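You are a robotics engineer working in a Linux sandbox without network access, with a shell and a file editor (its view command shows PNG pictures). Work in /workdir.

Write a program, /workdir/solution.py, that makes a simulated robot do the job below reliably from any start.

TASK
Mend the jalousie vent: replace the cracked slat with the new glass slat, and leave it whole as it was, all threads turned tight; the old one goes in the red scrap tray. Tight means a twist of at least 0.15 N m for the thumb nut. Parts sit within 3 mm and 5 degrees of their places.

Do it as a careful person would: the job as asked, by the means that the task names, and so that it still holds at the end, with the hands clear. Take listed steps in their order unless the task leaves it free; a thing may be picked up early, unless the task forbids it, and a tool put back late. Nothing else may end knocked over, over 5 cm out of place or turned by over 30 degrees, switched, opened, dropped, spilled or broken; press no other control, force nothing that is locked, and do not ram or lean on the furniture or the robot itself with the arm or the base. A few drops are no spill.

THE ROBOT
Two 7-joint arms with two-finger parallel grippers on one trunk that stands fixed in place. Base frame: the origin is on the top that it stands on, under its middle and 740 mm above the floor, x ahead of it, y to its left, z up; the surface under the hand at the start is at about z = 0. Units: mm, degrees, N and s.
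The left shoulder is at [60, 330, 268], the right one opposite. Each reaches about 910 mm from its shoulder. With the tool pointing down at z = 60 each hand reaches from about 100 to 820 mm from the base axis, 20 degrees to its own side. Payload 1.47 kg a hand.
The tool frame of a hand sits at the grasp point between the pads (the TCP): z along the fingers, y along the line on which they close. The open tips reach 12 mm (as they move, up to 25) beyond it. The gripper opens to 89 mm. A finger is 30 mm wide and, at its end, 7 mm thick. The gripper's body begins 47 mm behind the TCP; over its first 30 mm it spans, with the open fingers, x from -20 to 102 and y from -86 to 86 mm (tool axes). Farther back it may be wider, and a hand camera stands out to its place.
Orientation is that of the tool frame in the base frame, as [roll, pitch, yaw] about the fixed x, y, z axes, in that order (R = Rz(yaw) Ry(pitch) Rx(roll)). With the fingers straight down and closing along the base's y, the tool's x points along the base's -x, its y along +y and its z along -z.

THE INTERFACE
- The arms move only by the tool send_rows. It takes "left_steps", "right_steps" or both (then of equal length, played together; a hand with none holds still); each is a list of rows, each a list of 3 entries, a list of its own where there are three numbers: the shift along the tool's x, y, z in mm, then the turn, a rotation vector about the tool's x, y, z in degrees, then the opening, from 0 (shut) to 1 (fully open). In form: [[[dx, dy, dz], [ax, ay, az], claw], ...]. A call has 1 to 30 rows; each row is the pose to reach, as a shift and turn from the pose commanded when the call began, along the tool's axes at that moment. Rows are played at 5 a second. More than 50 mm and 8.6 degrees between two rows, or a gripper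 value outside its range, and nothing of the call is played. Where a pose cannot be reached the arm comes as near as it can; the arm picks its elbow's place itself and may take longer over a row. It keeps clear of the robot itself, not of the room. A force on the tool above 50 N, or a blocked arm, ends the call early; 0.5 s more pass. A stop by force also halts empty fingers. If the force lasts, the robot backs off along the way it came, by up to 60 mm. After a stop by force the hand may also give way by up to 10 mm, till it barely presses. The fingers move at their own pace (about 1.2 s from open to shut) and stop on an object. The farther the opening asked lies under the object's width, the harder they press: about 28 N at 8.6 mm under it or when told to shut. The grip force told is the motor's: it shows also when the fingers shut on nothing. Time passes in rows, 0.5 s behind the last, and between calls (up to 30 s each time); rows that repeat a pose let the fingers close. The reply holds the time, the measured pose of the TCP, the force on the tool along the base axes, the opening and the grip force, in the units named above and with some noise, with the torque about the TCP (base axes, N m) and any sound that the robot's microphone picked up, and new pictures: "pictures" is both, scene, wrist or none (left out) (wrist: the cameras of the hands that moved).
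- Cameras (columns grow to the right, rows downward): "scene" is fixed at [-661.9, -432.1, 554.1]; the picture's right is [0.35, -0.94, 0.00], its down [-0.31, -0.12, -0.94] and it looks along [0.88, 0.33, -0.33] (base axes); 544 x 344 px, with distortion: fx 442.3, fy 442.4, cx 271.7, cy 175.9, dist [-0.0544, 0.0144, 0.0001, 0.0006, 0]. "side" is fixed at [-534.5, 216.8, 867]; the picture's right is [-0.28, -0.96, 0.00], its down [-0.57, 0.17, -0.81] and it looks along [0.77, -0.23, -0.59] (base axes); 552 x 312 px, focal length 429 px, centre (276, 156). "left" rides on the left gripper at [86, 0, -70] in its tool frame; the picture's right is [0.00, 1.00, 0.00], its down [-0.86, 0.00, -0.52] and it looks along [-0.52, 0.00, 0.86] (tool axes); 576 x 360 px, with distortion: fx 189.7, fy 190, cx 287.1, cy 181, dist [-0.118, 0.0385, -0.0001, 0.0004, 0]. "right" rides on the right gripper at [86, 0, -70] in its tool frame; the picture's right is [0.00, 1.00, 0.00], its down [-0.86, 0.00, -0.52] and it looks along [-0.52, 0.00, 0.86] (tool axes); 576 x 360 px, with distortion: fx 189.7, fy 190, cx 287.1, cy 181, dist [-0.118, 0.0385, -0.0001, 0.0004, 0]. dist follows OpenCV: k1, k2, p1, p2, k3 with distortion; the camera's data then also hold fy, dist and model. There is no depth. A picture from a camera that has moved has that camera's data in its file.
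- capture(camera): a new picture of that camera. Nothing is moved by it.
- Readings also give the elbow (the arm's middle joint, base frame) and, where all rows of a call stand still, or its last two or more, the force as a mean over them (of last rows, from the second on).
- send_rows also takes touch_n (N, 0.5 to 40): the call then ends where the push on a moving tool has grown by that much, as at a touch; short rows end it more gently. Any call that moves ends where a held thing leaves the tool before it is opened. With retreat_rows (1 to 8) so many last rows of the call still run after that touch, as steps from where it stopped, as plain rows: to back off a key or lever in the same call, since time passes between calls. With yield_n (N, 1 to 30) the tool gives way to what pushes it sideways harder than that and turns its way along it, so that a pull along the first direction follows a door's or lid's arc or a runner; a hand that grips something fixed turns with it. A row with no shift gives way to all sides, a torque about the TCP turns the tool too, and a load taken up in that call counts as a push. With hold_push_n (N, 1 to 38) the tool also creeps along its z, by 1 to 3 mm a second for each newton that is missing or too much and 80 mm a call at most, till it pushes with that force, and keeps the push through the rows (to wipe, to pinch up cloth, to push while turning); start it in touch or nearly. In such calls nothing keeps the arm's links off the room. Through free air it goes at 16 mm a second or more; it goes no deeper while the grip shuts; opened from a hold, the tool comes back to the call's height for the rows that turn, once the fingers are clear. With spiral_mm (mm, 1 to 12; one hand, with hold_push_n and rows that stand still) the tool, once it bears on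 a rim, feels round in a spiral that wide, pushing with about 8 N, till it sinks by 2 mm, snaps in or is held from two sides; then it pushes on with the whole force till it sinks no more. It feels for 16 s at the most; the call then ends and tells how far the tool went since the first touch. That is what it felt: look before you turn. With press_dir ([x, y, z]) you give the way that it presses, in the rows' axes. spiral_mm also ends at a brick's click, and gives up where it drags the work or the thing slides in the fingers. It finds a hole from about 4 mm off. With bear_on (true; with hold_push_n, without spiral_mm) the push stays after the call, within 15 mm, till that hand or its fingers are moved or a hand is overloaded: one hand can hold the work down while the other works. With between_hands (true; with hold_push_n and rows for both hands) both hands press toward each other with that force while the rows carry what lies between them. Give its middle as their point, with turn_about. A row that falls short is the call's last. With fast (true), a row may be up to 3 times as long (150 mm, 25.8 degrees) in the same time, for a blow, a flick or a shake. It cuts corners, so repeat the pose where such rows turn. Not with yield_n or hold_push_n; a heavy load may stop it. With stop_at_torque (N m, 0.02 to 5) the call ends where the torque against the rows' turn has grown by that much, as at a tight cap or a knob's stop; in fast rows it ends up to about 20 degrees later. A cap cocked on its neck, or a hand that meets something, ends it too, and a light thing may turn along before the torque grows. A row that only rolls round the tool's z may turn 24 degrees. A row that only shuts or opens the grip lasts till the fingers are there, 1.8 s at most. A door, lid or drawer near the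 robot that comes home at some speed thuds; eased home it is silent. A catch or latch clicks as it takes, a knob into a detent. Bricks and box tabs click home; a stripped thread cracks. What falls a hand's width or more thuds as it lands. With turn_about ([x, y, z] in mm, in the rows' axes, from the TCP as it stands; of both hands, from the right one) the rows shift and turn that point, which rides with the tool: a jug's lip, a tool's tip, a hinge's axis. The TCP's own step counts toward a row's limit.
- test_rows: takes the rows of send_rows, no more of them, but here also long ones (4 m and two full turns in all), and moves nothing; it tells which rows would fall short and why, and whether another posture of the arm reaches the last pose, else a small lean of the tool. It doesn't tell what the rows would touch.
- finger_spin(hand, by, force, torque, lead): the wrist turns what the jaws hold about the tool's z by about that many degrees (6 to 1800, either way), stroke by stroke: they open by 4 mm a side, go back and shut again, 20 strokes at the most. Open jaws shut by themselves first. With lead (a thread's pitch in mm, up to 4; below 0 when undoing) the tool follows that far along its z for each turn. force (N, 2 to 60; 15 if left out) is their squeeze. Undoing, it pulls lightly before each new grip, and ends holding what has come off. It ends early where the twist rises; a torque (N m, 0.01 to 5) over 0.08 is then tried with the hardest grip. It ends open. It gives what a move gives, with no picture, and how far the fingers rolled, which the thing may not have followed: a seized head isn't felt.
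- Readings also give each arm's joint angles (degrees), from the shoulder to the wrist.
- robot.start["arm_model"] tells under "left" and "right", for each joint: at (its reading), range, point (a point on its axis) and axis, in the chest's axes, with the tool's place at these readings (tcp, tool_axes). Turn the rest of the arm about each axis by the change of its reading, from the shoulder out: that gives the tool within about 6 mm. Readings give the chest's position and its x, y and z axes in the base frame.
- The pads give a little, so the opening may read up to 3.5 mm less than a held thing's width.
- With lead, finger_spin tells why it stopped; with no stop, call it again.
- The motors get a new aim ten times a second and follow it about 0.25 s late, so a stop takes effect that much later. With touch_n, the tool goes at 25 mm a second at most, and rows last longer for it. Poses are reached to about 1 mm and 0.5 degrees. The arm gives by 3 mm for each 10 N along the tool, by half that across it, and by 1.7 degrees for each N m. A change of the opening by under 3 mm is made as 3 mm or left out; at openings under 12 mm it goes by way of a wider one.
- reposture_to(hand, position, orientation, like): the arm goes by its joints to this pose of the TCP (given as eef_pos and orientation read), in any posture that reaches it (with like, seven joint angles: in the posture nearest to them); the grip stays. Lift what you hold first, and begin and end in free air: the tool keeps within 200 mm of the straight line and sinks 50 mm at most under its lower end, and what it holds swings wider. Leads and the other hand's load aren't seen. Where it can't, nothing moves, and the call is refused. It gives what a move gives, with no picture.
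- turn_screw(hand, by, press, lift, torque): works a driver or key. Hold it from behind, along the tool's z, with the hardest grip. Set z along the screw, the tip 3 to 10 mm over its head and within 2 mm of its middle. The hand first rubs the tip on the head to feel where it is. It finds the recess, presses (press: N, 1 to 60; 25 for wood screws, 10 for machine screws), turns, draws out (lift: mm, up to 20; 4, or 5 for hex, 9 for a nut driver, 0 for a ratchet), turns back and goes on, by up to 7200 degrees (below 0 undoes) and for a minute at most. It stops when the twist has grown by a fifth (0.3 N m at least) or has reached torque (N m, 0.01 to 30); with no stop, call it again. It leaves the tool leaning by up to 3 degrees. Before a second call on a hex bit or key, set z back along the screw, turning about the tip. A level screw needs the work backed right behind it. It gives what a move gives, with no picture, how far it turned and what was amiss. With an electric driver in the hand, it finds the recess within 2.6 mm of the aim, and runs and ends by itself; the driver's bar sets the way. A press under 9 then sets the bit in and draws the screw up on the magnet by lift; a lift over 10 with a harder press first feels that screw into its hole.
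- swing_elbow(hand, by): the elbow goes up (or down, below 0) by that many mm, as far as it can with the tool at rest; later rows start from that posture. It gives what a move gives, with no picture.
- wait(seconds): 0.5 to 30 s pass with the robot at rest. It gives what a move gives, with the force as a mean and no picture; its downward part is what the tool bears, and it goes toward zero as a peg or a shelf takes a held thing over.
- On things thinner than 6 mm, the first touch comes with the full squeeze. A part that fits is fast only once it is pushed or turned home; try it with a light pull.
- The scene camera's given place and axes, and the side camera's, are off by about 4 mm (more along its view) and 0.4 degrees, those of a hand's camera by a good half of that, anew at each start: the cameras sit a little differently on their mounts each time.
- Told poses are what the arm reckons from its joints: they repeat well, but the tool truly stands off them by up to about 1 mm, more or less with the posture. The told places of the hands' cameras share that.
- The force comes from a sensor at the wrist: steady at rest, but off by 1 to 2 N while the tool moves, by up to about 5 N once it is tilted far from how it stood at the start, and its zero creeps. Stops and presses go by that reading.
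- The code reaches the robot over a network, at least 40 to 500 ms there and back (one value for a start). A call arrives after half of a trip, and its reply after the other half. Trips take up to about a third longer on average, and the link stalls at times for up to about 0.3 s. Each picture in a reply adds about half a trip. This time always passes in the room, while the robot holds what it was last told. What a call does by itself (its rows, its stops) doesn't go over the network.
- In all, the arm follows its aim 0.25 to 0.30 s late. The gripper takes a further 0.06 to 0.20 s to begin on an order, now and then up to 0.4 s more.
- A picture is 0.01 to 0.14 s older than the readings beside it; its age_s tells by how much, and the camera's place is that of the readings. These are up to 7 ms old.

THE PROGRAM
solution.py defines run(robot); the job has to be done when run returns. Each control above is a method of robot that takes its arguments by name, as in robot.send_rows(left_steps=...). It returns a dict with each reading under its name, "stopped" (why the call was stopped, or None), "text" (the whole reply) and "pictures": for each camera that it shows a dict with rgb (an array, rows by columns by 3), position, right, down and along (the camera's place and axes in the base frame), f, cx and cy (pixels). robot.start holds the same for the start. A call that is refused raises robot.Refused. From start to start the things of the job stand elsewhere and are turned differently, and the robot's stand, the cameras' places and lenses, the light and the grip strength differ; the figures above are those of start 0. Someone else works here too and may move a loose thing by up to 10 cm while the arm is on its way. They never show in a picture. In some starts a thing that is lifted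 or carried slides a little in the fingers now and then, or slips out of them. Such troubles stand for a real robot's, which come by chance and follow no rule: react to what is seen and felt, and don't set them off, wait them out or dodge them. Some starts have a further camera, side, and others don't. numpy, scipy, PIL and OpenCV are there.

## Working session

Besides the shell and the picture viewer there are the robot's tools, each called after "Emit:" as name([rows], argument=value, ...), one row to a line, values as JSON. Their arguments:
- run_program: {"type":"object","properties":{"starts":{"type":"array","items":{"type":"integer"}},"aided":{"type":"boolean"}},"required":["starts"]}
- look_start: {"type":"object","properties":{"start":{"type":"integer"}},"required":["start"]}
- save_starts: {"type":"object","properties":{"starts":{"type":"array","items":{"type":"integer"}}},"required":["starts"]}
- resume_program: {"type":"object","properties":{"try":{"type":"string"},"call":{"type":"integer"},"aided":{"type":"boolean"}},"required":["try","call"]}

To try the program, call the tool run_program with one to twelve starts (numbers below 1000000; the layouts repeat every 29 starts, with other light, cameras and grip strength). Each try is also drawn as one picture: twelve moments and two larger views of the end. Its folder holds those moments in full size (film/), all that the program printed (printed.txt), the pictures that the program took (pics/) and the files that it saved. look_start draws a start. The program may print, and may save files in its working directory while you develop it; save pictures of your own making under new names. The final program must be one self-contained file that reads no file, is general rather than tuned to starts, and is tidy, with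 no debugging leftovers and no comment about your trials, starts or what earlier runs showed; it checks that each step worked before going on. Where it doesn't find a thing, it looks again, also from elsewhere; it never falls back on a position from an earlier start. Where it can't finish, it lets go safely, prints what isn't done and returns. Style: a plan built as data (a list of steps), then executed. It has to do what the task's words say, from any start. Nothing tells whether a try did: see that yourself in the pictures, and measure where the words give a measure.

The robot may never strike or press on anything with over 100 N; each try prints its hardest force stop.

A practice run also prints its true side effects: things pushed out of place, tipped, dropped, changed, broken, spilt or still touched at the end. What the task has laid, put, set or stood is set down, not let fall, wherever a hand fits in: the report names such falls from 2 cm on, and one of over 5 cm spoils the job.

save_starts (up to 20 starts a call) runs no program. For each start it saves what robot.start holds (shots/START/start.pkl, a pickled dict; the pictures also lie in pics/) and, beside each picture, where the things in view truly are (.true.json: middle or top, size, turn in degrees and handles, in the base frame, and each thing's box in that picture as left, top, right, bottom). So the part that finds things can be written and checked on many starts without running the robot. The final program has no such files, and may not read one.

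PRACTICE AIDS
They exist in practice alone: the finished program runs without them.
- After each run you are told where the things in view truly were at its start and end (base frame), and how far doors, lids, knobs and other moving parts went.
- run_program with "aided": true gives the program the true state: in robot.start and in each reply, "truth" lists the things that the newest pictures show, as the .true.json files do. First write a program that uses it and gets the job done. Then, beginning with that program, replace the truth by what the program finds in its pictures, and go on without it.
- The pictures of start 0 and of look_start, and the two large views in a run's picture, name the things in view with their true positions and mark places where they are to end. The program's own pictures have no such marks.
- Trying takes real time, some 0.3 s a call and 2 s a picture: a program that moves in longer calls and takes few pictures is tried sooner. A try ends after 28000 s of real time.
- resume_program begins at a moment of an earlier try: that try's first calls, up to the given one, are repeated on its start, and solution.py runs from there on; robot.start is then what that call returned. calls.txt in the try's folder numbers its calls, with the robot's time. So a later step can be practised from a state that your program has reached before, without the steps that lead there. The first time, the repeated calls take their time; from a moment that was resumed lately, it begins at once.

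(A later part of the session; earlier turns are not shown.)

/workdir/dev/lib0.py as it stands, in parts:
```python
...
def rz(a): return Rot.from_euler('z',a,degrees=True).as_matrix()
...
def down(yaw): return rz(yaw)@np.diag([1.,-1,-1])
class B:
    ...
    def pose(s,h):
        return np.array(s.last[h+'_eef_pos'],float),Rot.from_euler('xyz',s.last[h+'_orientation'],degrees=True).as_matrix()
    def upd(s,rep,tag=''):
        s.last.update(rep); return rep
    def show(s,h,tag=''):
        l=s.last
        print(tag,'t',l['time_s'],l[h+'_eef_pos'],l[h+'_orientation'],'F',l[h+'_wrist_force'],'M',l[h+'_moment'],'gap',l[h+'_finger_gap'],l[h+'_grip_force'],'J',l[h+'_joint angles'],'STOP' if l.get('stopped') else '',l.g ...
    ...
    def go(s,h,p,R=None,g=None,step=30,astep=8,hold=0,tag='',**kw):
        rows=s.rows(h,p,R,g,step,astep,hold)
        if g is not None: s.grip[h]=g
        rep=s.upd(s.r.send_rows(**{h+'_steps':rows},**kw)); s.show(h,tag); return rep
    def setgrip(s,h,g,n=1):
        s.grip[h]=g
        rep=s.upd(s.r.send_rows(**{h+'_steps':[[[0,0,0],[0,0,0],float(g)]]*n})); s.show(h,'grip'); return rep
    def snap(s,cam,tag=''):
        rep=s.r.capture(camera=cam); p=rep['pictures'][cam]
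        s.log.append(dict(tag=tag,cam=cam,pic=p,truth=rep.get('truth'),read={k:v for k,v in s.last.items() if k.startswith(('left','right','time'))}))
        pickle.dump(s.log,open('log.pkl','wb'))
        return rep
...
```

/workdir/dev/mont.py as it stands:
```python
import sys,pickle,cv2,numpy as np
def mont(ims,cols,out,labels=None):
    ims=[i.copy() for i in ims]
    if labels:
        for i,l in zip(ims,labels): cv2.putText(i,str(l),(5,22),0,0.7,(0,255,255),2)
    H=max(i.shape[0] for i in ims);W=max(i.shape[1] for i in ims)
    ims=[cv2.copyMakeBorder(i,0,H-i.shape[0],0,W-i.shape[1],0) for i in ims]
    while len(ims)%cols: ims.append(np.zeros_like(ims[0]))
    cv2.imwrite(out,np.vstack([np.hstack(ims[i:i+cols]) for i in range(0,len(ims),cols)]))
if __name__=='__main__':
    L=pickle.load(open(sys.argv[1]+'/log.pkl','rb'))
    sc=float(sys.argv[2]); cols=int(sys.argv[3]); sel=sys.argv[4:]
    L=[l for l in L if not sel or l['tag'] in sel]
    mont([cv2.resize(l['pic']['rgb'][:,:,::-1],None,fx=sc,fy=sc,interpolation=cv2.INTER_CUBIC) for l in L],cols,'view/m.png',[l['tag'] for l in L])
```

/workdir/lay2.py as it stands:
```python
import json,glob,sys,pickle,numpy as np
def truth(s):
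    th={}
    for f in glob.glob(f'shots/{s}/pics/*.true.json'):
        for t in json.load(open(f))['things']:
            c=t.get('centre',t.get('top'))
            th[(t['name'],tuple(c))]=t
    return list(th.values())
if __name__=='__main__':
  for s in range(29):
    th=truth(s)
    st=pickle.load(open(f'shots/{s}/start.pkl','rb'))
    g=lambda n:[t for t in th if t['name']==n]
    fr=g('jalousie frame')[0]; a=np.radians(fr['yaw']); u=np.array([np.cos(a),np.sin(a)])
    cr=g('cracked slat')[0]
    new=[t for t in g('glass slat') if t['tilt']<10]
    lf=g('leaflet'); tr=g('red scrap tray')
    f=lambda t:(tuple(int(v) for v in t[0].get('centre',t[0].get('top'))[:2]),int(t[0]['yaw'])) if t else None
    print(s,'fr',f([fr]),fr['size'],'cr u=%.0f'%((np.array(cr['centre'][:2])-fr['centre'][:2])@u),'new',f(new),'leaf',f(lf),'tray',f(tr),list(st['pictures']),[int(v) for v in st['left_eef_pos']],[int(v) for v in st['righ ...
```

View /workdir/view/m1.png

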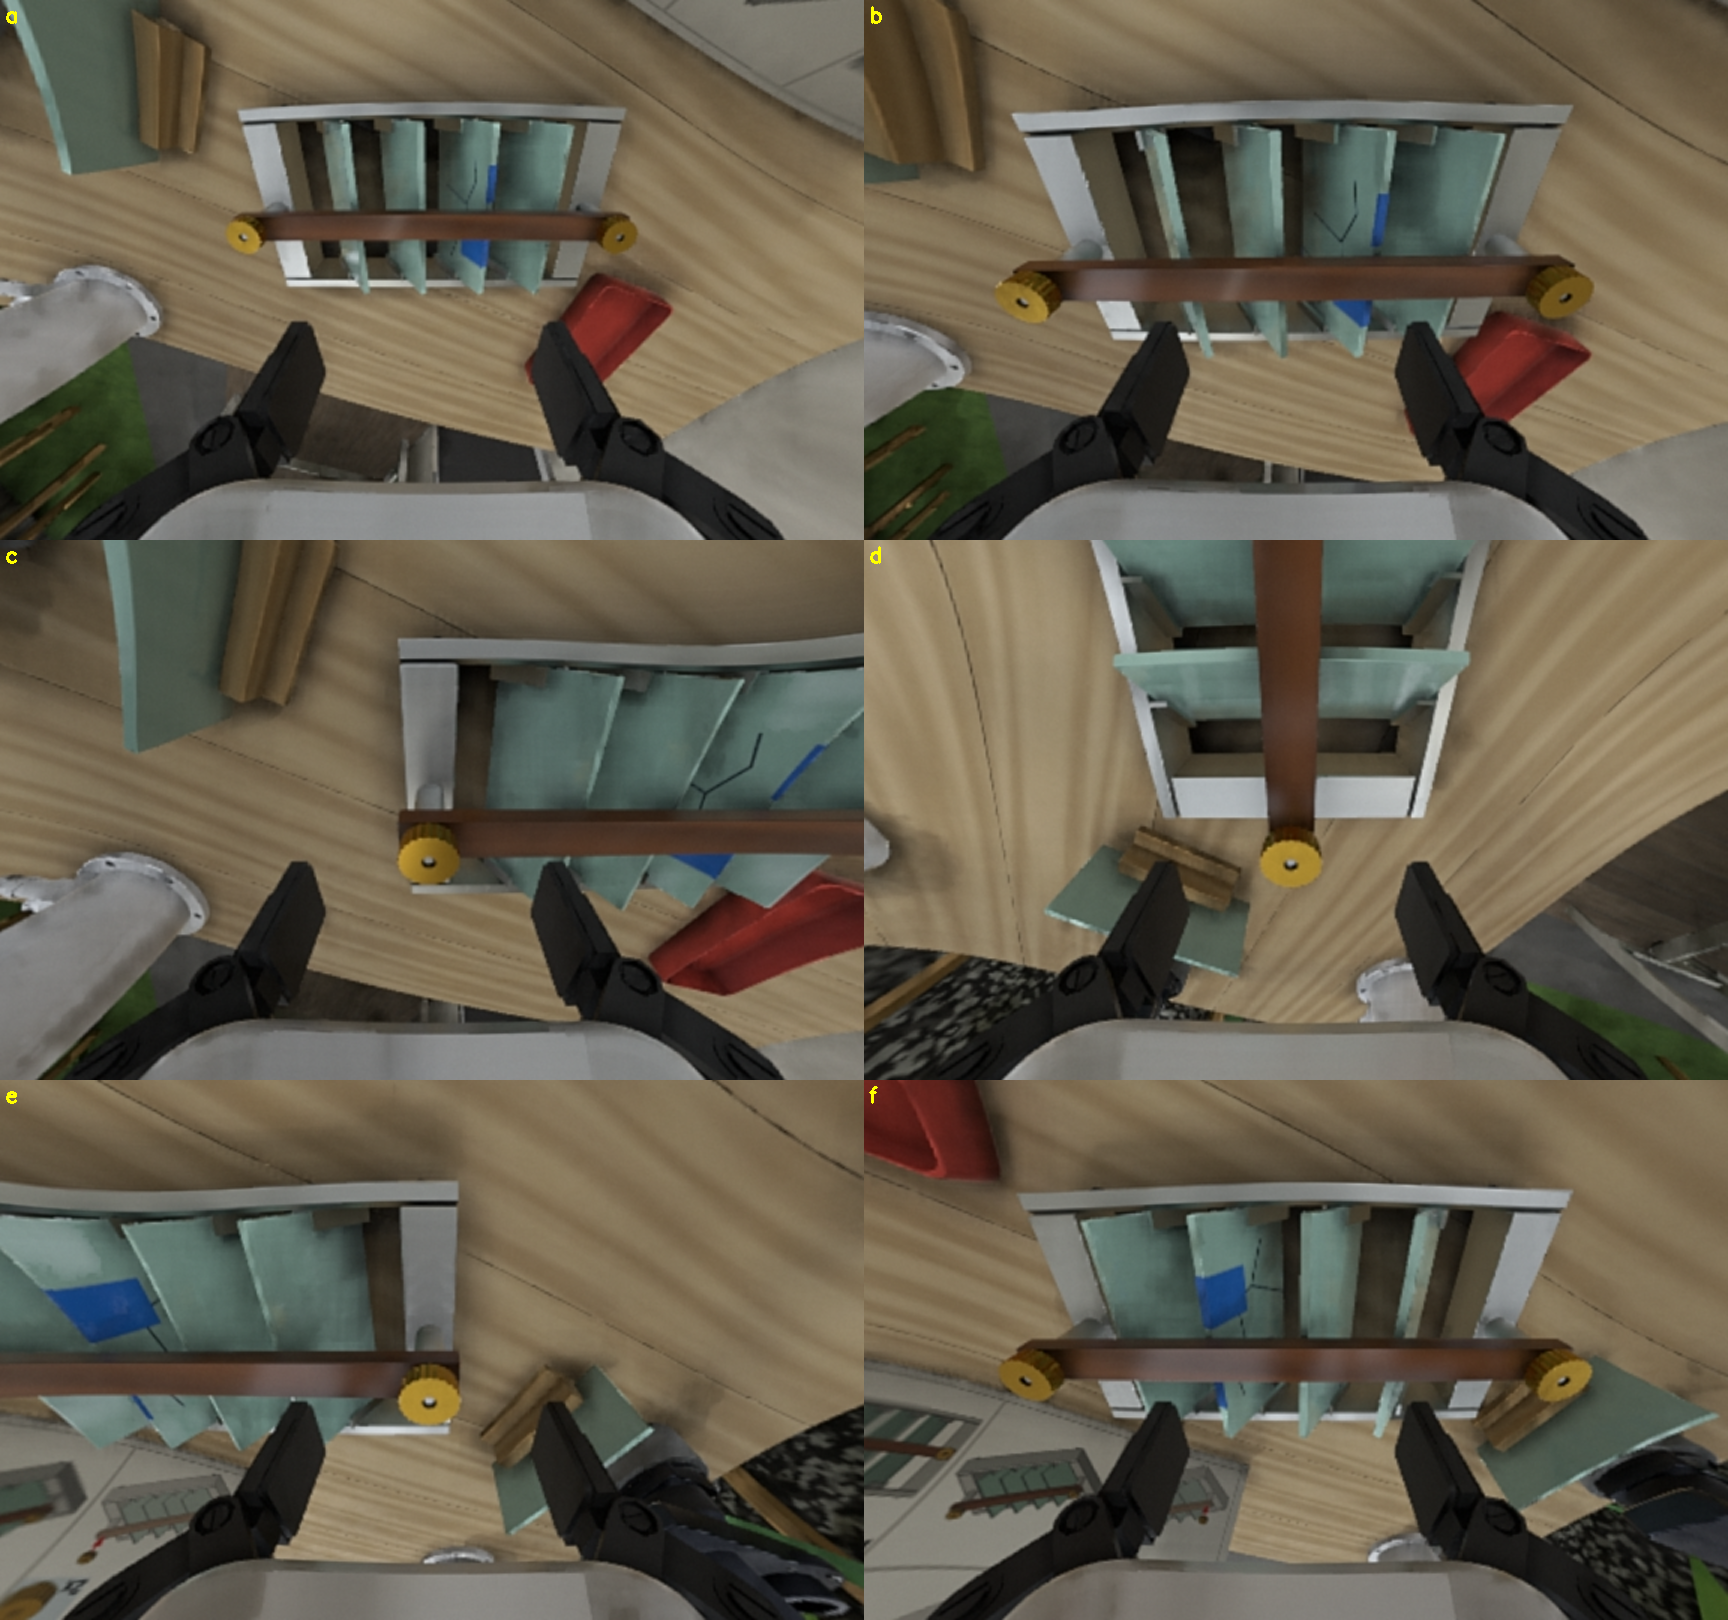

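View /workdir/view/m.png

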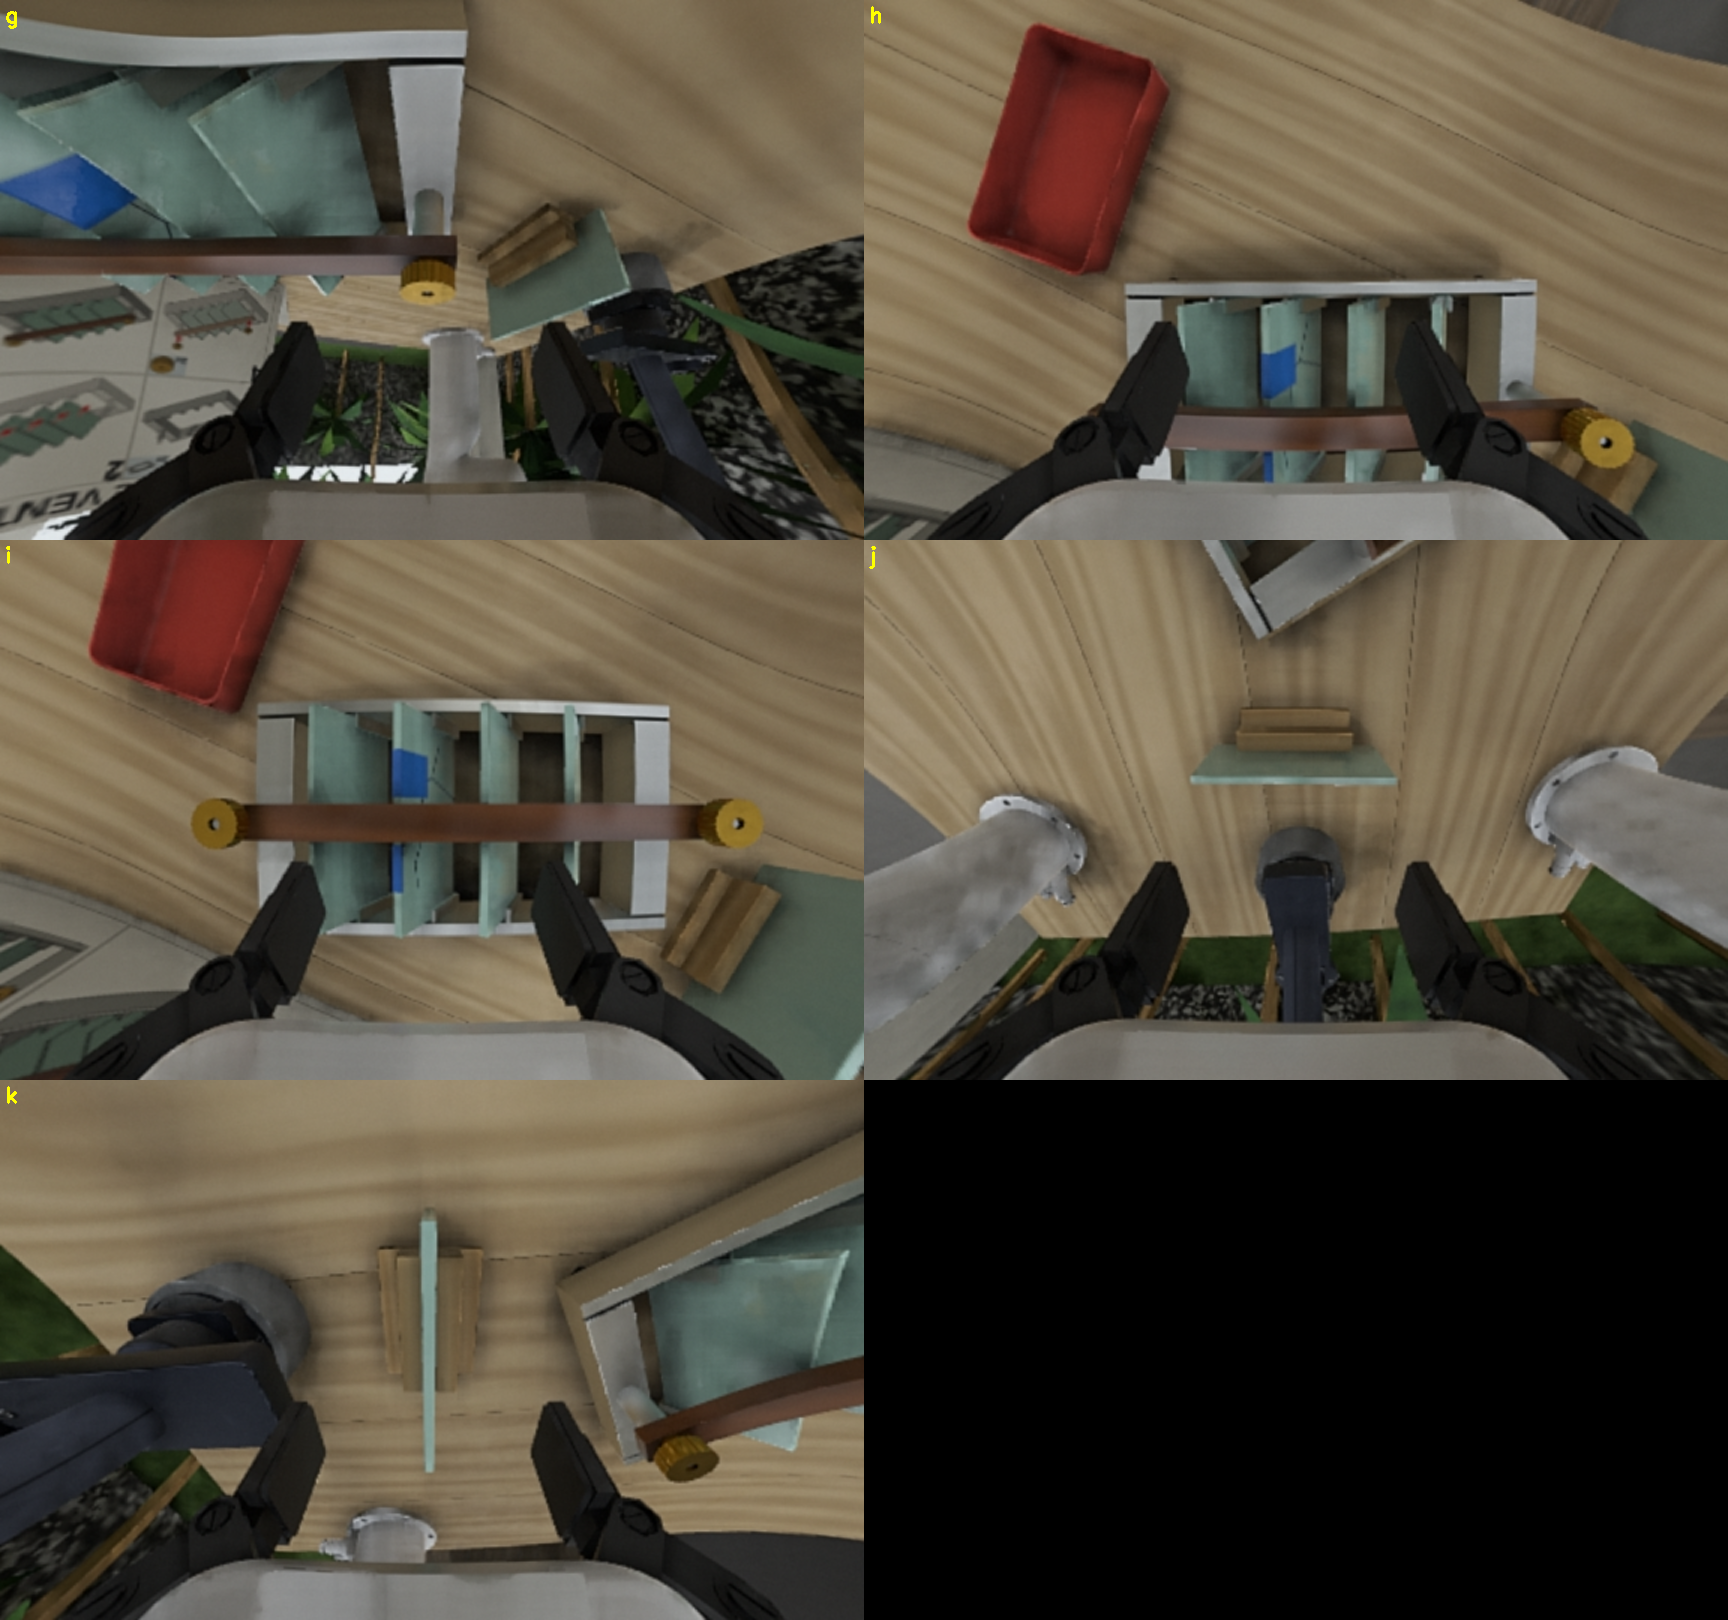

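```bash
cd /workdir; cat >> dev/lib0.py <<'E'
def brief(rep):
    skip=('left_','right_','chest','time_s')
    print('   >>',' | '.join(l for l in rep['text'].split('\n') if not l.startswith(skip)))
def tru(rep,*names):
    for t in rep.get('truth') or []:
        if t['name'] in names: print('   T',t['name'],t.get('centre'),t['yaw'],t.get('tilt'),t.get('foot_top_z'))
E
cat > dev/e2.py <<'E'
def run(robot):
    b=B(robot); h='right'
    c=np.array([419,-4,0.]); F=rz(24.4)
    P=lambda u,v,z:c+F@np.array([u,v,z])
    rep=b.go('left',[330,260,400],None)
    b.go(h,[400,-220,60],down(24.4),g=0)
    b.snap(h,'shut')
    brief(b.go(h,[400,-220,15],touch_n=4,step=5))
    b.go(h,[400,-220,40],g=28/89,hold=3); b.snap(h,'g28')
    brief(b.go(h,[400,-220,15],touch_n=4,step=5))
    b.go(h,[400,-220,180],g=50/89)
    b.go(h,P(-145,0,160),down(24.4))
    b.go(h,P(-145,0,120),down(24.4),hold=2); b.go(h,P(-145,0,120),down(24.4)); b.snap(h,'a')
    b.setgrip(h,24/89); b.snap(h,'b')
    for k in range(8):
        rep=b.upd(robot.finger_spin(hand=h,by=-720,force=20,lead=-1.0)); b.show(h,'spin'); brief(rep)
        tru(b.snap(h,'s%d'%k),'thumb nut','jalousie frame')
        if b.last['right_finger_gap']<29: break
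E
cat dev/lib0.py dev/e2.py > solution.py
```

```text
(no output)
```

Emit:
run_program(starts=[0], aided=true)

```text
start 0: the program ran to its end; ended at 197 s after 20 calls; force stops 0; side effects: lv nut0 is still touched; picture: runs/004_start0/film.png
truly, at the start (base frame, mm): jalousie frame middle [419.0, -4.0, 53.0], turned 24.0 degrees; glass slat middle [345.0, -37.0, 44.0], turned 24.0 degrees; glass slat middle [395.0, -14.0, 44.0], turned 24.0 degrees; glass slat middle [145.0, -6.0, 48.0], turned -5.0 degrees; glass slat middle [496.0, 31.0, 44.0], turned 24.0 degrees; keeper bar middle [419.0, -4.0, 87.0], turned 24.0 degrees; thumb nut middle [287.0, -64.0, 100.0], turned 24.0 degrees; thumb nut middle [551.0, 56.0, 100.0], turned 24.0 degrees; cracked slat middle [445.0, 9.0, 44.0], turned 24.0 degrees; red scrap tray top [708.0, -91.0, 4.0], turned 5.0 degrees; leaflet middle [590.0, 310.0, 133.0], turned 1.0 degrees; scrap tray middle [708.0, -91.0, 18.0], turned 5.0 degrees; slat holder middle [145.0, -6.0, 17.0], turned -5.0 degrees
truly, at the end (base frame, mm): jalousie frame middle [419.0, -4.0, 53.0], turned 25.0 degrees; glass slat middle [345.0, -38.0, 44.0], turned 25.0 degrees; glass slat middle [395.0, -15.0, 44.0], turned 25.0 degrees; glass slat middle [145.0, -6.0, 48.0], turned -5.0 degrees; glass slat middle [495.0, 31.0, 44.0], turned 25.0 degrees; keeper bar middle [419.0, -4.0, 87.0], turned 25.0 degrees; thumb nut middle [287.0, -64.0, 112.0], turned 25.0 degrees; thumb nut middle [551.0, 56.0, 100.0], turned 25.0 degrees; cracked slat middle [445.0, 8.0, 44.0], turned 25.0 degrees; red scrap tray top [708.0, -91.0, 4.0], turned 5.0 degrees; slat holder middle [145.0, -6.0, 17.0], turned -5.0 degrees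; leaflet middle [590.0, 310.0, 133.0], turned 1.0 degrees; scrap tray middle [708.0, -91.0, 18.0], turned 5.0 degrees
] M [-0.03, 0.05, -0.01] gap 28.0 0.1 J [54.2, 5.5, -34.9, 152.3, 8.1, 23.4, -12.6] STOP stopped in row 5 (right hand): the force on the tool changed by as much as was asked; the commanded pose now lies on the row's line, as far along as the tool got
   >> right joints allow a turn about the tool's z of: [230.0, -160.0] | stopped in row 5 (right hand): the force on the tool changed by as much as was asked; the commanded pose now lies on the row's line, as far along as the tool got
 t 15.2 [400.1, -219.7, 180.3] [-179.9, -0.2, 24.5] F [0.3, 0.0, 0.1] M [0.01, 0.04, 0.0] gap 50.0 0.2 J [49.7, -21.4, -30.3, 143.7, -12.8, 55.5, 4.0]  
 t 17.3 [286.6, -63.0, 159.8] [179.9, 0.3, 24.4] F [0.3, 0.0, 0.1] M [0.01, 0.04, 0.0] gap 50.0 0.0 J [61.8, -18.0, -11.9, 146.8, -4.7, 51.3, 29.1]  
 t 18.8 [287.4, -64.8, 119.8] [179.9, 0.0, 24.5] F [0.2, -0.1, 0.1] M [0.02, 0.03, 0.01] gap 50.0 0.1 J [61.4, -13.5, -12.2, 150.4, -4.3, 42.9, 28.3]  
 t 19.8 [286.8, -63.0, 119.8] [179.9, -0.1, 24.5] F [0.1, -0.1, 0.3] M [0.01, 0.02, 0.0] gap 50.0 0.0 J [61.6, -13.4, -12.0, 150.2, -4.2, 42.9, 28.5]  
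grip t 21.6 [287.2, -63.5, 119.6] [-179.9, -0.1, 24.2] F [0.7, -0.5, 0.1] M [0.06, 0.01, 0.06] gap 28.0 18.0 J [61.5, -13.4, -12.1, 150.4, -4.1, 42.8, 28.4]  
spin t 74.9 [286.3, -64.0, 121.3] [-179.8, -0.3, -156.2] F [0.1, -0.4, -0.1] M [0.06, 0.04, 0.0] gap 41.6 0.0 J [95.2, -18.7, -46.1, 149.4, -18.9, 45.7, -139.6]  
   >> fingers rolled: -720.0 | strokes: 5
   T jalousie frame [419.0, -4.0, 53.0] 24.0 0 [0.0, 107.0]
   T thumb nut [287.0, -64.0, 102.0] 24.0 0 [94.0, 110.0]
   T thumb nut [551.0, 56.0, 100.0] 24.0 0 [92.0, 108.0]
spin t 136.4 [287.4, -63.3, 122.5] [-179.0, -0.7, -155.8] F [0.3, -0.3, 0.0] M [0.04, 0.06, 0.0] gap 42.0 0.1 J [95.7, -18.1, -46.2, 148.6, -18.7, 46.8, -139.9]  
   >> fingers rolled: -720.0 | strokes: 5
   T jalousie frame [419.0, -4.0, 53.0] 25.0 0 [0.0, 107.0]
   T thumb nut [287.0, -64.0, 104.0] 24.0 0 [96.0, 112.0]
   T thumb nut [551.0, 56.0, 100.0] 25.0 0 [92.0, 108.0]
spin t 196.2 [286.6, -63.5, 129.7] [-178.5, -1.0, -155.7] F [0.1, -0.4, -0.9] M [0.07, 0.03, 0.01] gap 28.0 28.6 J [95.5, -18.8, -45.3, 147.7, -18.8, 49.0, -139.6] STOP it has come off its thread and is still held
   >> fingers rolled: -720.0 | strokes: 5 | stopped: it has come off its thread and is still held
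   T jalousie frame [419.0, -4.0, 53.0] 25.0 0 [0.0, 107.0]
   T thumb nut [287.0, -64.0, 112.0] 25.0 0 [104.0, 120.0]
   T thumb nut [551.0, 56.0, 100.0] 25.0 0 [92.0, 108.0]
```

```bash
cd /workdir; cut -c1-330 runs/004_start0/printed.txt | head -12; python3 dev/mont.py runs/004_start0 1.0 3
```

```text
 t 2.1 [329.7, 260.0, 399.9] [180.0, 0.1, 180.0] F [0.1, 0.3, 0.1] M [-0.05, 0.02, 0.0] gap 88.9 0.1 J [35.9, -37.7, -12.9, 120.4, -8.0, 96.5, -155.3]  
 t 6.8 [399.8, -220.1, 60.2] [-179.8, 0.0, 24.4] F [0.2, 0.5, 0.7] M [-0.06, 0.02, 0.01] gap 0.0 17.6 J [54.7, -2.9, -37.3, 151.8, -3.1, 30.5, -4.3]  
 t 9.7 [400.5, -220.3, 24.7] [-179.9, -0.1, 24.5] F [0.2, 0.1, 0.8] M [0.0, 0.05, 0.01] gap 0.0 17.4 J [54.3, 5.7, -35.0, 152.2, 8.6, 23.3, -13.0] STOP stopped in row 10 (right hand): the force on the tool changed by as much as was asked; the commanded pose now lies on the row's line, as far along as the tool got
   >> right joints allow a turn about the tool's z of: [230.0, -160.0] | stopped in row 10 (right hand): the force on the tool changed by as much as was asked; the commanded pose now lies on the row's line, as far along as the tool got
 t 11.3 [399.6, -220.0, 39.0] [-179.9, -0.1, 24.5] F [0.3, -0.1, 0.1] M [0.01, 0.05, 0.01] gap 28.0 0.1 J [54.8, 2.0, -36.4, 152.3, 3.0, 26.0, -8.9]  
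 t 13.2 [400.0, -220.3, 25.1] [-179.9, 0.0, 24.5] F [0.1, 0.0, 1.3] M [-0.03, 0.05, -0.01] gap 28.0 0.1 J [54.2, 5.5, -34.9, 152.3, 8.1, 23.4, -12.6] STOP stopped in row 5 (right hand): the force on the tool changed by as much as was asked; the commanded pose now lies on the row's line, as far along as the tool got
   >> right joints allow a turn about the tool's z of: [230.0, -160.0] | stopped in row 5 (right hand): the force on the tool changed by as much as was asked; the commanded pose now lies on the row's line, as far along as the tool got
 t 15.2 [400.1, -219.7, 180.3] [-179.9, -0.2, 24.5] F [0.3, 0.0, 0.1] M [0.01, 0.04, 0.0] gap 50.0 0.2 J [49.7, -21.4, -30.3, 143.7, -12.8, 55.5, 4.0]  
 t 17.3 [286.6, -63.0, 159.8] [179.9, 0.3, 24.4] F [0.3, 0.0, 0.1] M [0.01, 0.04, 0.0] gap 50.0 0.0 J [61.8, -18.0, -11.9, 146.8, -4.7, 51.3, 29.1]  
 t 18.8 [287.4, -64.8, 119.8] [179.9, 0.0, 24.5] F [0.2, -0.1, 0.1] M [0.02, 0.03, 0.01] gap 50.0 0.1 J [61.4, -13.5, -12.2, 150.4, -4.3, 42.9, 28.3]  
 t 19.8 [286.8, -63.0, 119.8] [179.9, -0.1, 24.5] F [0.1, -0.1, 0.3] M [0.01, 0.02, 0.0] gap 50.0 0.0 J [61.6, -13.4, -12.0, 150.2, -4.2, 42.9, 28.5]  
grip t 21.6 [287.2, -63.5, 119.6] [-179.9, -0.1, 24.2] F [0.7, -0.5, 0.1] M [0.06, 0.01, 0.06] gap 28.0 18.0 J [61.5, -13.4, -12.1, 150.4, -4.1, 42.8, 28.4]  
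```

View /workdir/view/m.png

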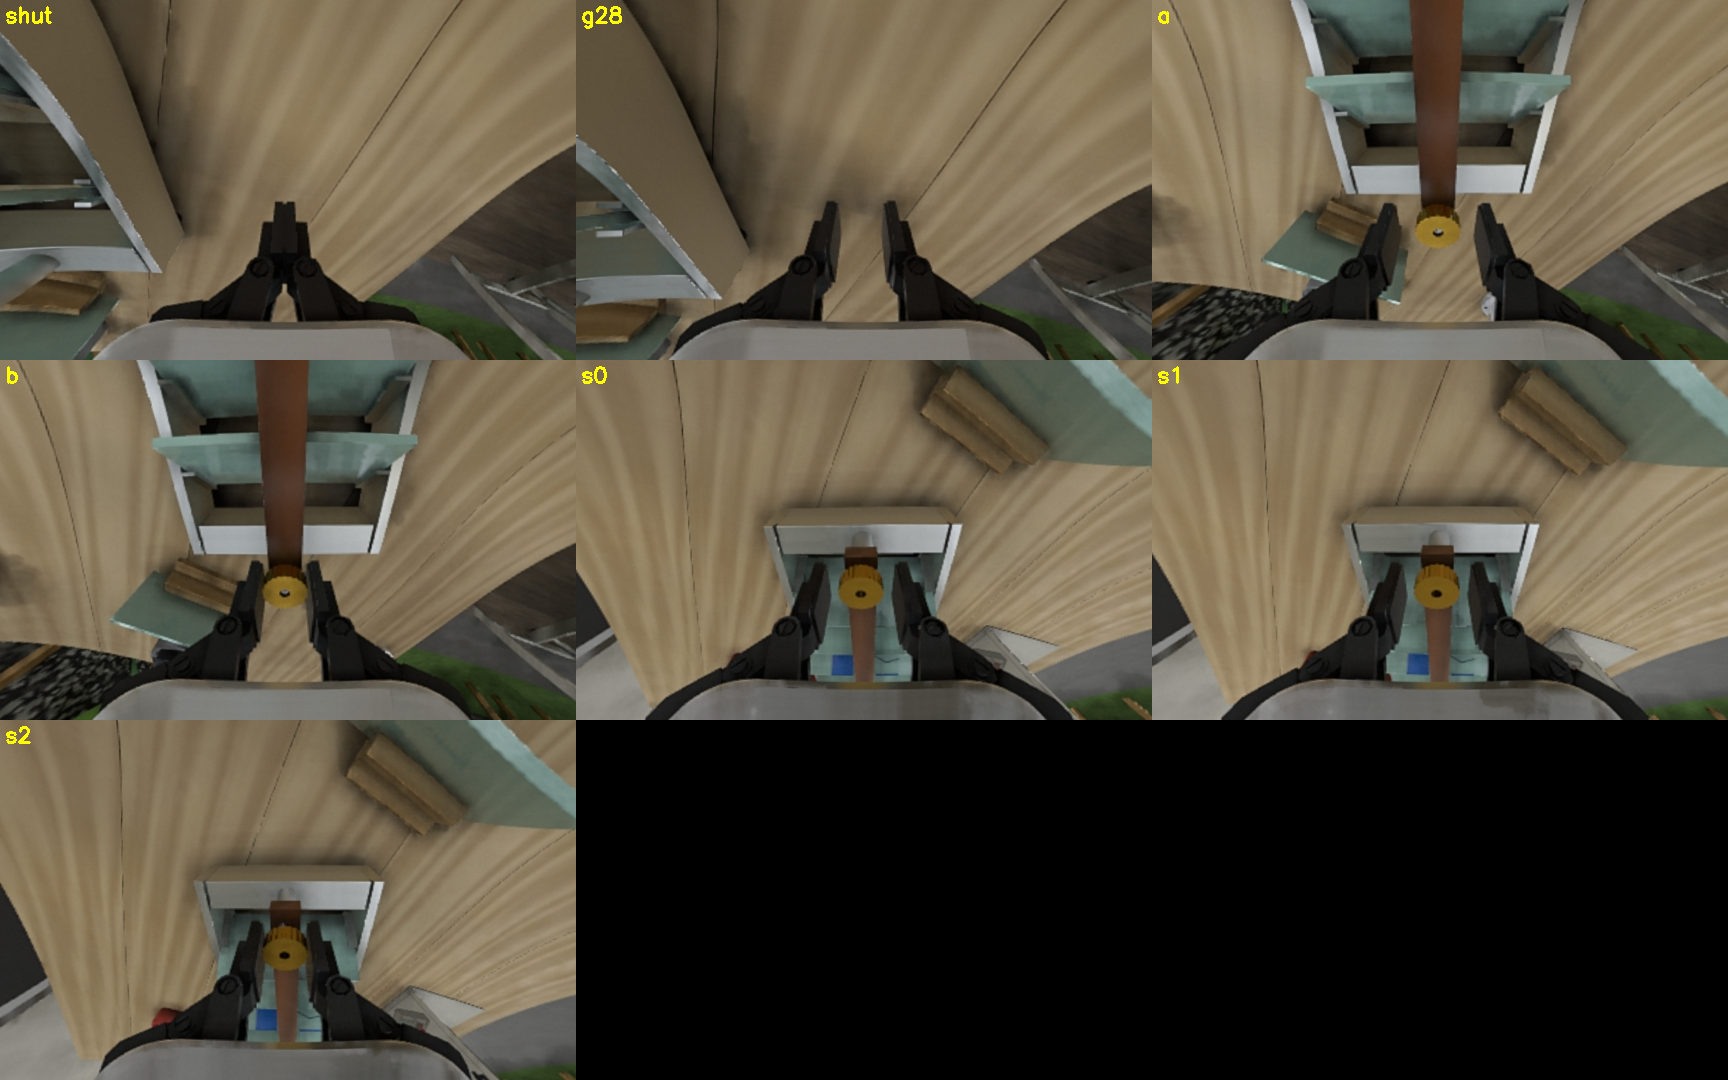

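```bash
cd /workdir
cat > dev/e3.py <<'E'
def run(robot):
    b=B(robot); h='right'; b.grip[h]=0
    c=np.array([419,-4,0.]); F=rz(24.6)
    P=lambda u,v,z:c+F@np.array([u,v,z])
    b.grip[h]=19/89
    p,R=b.pose(h)
    b.go(h,p+[0,0,30]); b.snap(h,'a')
    b.go(h,[330,-220,160],down(24.4)); b.snap(h,'b')
    b.go(h,[330,-220,40]); brief(b.go(h,[330,-220,20],touch_n=3,step=5))
    b.setgrip(h,50/89); tru(b.snap(h,'c'),'thumb nut')
    b.go(h,[330,-220,170])
    b.go(h,P(145,0,170),down(24.4)); b.go(h,P(145,0,120),hold=2)
    b.show(h)
    for k in range(9):
        b.setgrip(h,20/89)
        rows=[[[0,0,-k2/12*240/360],[0,0,0],20/89] for k2 in range(1,13)]
        for half in range(2):
            rows=[[[0,0,-k2*20/360],[0,0,-20*k2],20/89] for k2 in range(1,7)]
            b.upd(robot.send_rows(right_steps=rows)); b.show(h,'roll')
        p,R=b.pose(h)
        b.go(h,p+[0,0,3],touch_n=3,step=1,tag='pull')
        p2,_=b.pose(h)
        tru(b.snap(h,'s%d'%k),'thumb nut')
        if not b.last['stopped']: break
        b.go(h,p)
        b.setgrip(h,40/89)
        b.upd(robot.send_rows(right_steps=[[[0,0,0],[0,0,20*k2],40/89] for k2 in range(1,13)])); b.show(h,'back')
    p,R=b.pose(h)
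    b.go(h,p+[0,0,30]); b.snap(h,'d')
    print(time.time())
E
cat dev/lib0.py dev/e3.py > solution.py; tail -4 runs/004_start0/calls.txt
```

```text
17 136.4 s finger_spin
18 136.6 s capture
19 196.2 s finger_spin
20 196.4 s capture
```

Emit:
resume_program(try="004_start0", call=20, aided=true)

```text
start 0: the program ran to its end; ended at 335 s after 85 calls; force stops 0; side effects: none; picture: runs/005_start0/film.png
truly, at the start (base frame, mm): jalousie frame middle [419.0, -4.0, 53.0], turned 24.0 degrees; glass slat middle [345.0, -37.0, 44.0], turned 24.0 degrees; glass slat middle [395.0, -14.0, 44.0], turned 24.0 degrees; glass slat middle [145.0, -6.0, 48.0], turned -5.0 degrees; glass slat middle [496.0, 31.0, 44.0], turned 24.0 degrees; keeper bar middle [419.0, -4.0, 87.0], turned 24.0 degrees; thumb nut middle [287.0, -64.0, 100.0], turned 24.0 degrees; thumb nut middle [551.0, 56.0, 100.0], turned 24.0 degrees; cracked slat middle [445.0, 9.0, 44.0], turned 24.0 degrees; red scrap tray top [708.0, -91.0, 4.0], turned 5.0 degrees; leaflet middle [590.0, 310.0, 133.0], turned 1.0 degrees; scrap tray middle [708.0, -91.0, 18.0], turned 5.0 degrees; slat holder middle [145.0, -6.0, 17.0], turned -5.0 degrees
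truly, at the end (base frame, mm): jalousie frame middle [421.0, -6.0, 53.0], turned 23.0 degrees; glass slat middle [347.0, -38.0, 44.0], turned 23.0 degrees; glass slat middle [397.0, -16.0, 44.0], turned 23.0 degrees; glass slat middle [145.0, -6.0, 48.0], turned -5.0 degrees; glass slat middle [498.0, 28.0, 44.0], turned 23.0 degrees; keeper bar middle [421.0, -6.0, 87.0], turned 24.0 degrees; thumb nut middle [330.0, -220.0, 8.0], turned -143.0 degrees; thumb nut middle [554.0, 52.0, 106.0], turned -6.0 degrees; cracked slat middle [447.0, 6.0, 44.0], turned 23.0 degrees; red scrap tray top [708.0, -91.0, 4.0], turned 5.0 degrees; scrap tray middle [708.0, -91.0, 18.0], turned 5.0 degrees; leaflet middle [590.0, 310.0, 133.0], turned 1.0 degrees; slat holder middle [145.0, -6.0, 17.0], turned -5.0 degrees
.7, 78.3, -86.5, 101.1, -175.5]  
pull t 315.2 [553.8, 51.9, 123.9] [179.9, -0.6, -112.4] F [0.2, -0.6, -0.1] M [0.09, 0.06, 0.02] gap 27.3 16.6 J [-6.9, 84.5, 99.6, 78.2, -86.3, 101.0, -175.5] STOP stopped in row 3 (right hand): the force on the tool changed by as much as was asked; the commanded pose now lies on the row's line, as far along as the tool got
   T thumb nut [330.0, -220.0, 8.0] -143.0 0 [0.0, 16.0]
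   T thumb nut [554.0, 52.0, 106.0] 115.0 0 [98.0, 114.0]
 t 316.4 [553.8, 51.9, 123.9] [179.9, -0.6, -112.4] F [0.3, -0.5, -0.1] M [0.09, 0.06, 0.02] gap 27.3 16.7 J [-7.0, 84.5, 99.6, 78.2, -86.3, 101.0, -175.5]  
grip t 317.7 [553.8, 51.9, 123.9] [179.8, -0.6, -112.4] F [0.4, -0.4, -0.2] M [0.08, 0.05, 0.0] gap 40.2 0.1 J [-7.0, 84.5, 99.6, 78.2, -86.3, 101.0, -175.5]  
back t 320.9 [553.9, 51.9, 124.0] [179.7, 0.4, 7.2] F [1.1, -0.4, 0.0] M [0.06, 0.12, 0.0] gap 40.2 0.2 J [-7.6, 80.5, 94.8, 78.4, -81.3, 97.0, 64.5]  
grip t 323.0 [553.8, 51.8, 123.8] [179.7, 0.5, 7.4] F [0.5, -0.6, 0.0] M [0.07, 0.08, 0.01] gap 27.3 16.8 J [-7.6, 80.4, 94.8, 78.4, -81.2, 97.1, 64.4]  
roll t 324.9 [553.7, 51.8, 124.1] [-179.6, 0.3, 127.3] F [0.0, -0.5, 0.4] M [0.09, 0.03, 0.01] gap 27.3 16.4 J [-7.4, 83.0, 97.8, 78.7, -84.6, 99.4, -55.1]  
roll t 326.9 [553.7, 51.8, 124.4] [-180.0, -0.6, -112.6] F [0.4, -0.4, 0.4] M [0.08, 0.05, 0.0] gap 27.3 16.7 J [-7.0, 84.4, 99.5, 78.3, -86.3, 101.1, -175.3]  
pull t 328.2 [553.7, 51.8, 124.4] [180.0, -0.6, -112.7] F [0.3, -0.4, -0.1] M [0.06, 0.06, 0.03] gap 27.3 16.8 J [-7.0, 84.3, 99.4, 78.3, -86.2, 101.0, -175.2] STOP stopped in row 3 (right hand): the force on the tool changed by as much as was asked; the commanded pose now lies on the row's line, as far along as the tool got
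   T thumb nut [330.0, -220.0, 8.0] -143.0 0 [0.0, 16.0]
   T thumb nut [554.0, 52.0, 106.0] -6.0 0 [98.0, 114.0]
 t 329.4 [553.7, 51.8, 124.4] [180.0, -0.6, -112.7] F [0.5, -0.6, -0.3] M [0.07, 0.07, 0.02] gap 27.3 15.9 J [-7.0, 84.3, 99.4, 78.3, -86.2, 101.0, -175.2]  
grip t 330.7 [553.7, 51.8, 124.3] [180.0, -0.6, -112.7] F [0.4, -0.5, -0.1] M [0.08, 0.07, 0.01] gap 40.2 0.0 J [-7.0, 84.3, 99.4, 78.3, -86.2, 101.0, -175.2]  
back t 333.9 [554.1, 51.8, 124.7] [179.7, 0.5, 7.4] F [0.3, -0.4, 0.1] M [0.08, 0.05, 0.0] gap 40.2 0.1 J [-7.6, 80.0, 94.4, 78.3, -80.7, 96.8, 64.2]  
 t 334.8 [553.5, 52.0, 154.3] [179.7, 0.6, 7.6] F [0.6, -0.4, -0.2] M [0.07, 0.09, 0.01] gap 40.2 0.2 J [-6.7, 77.1, 95.4, 76.2, -78.3, 98.7, 63.3]  
1798568426.3741262
```

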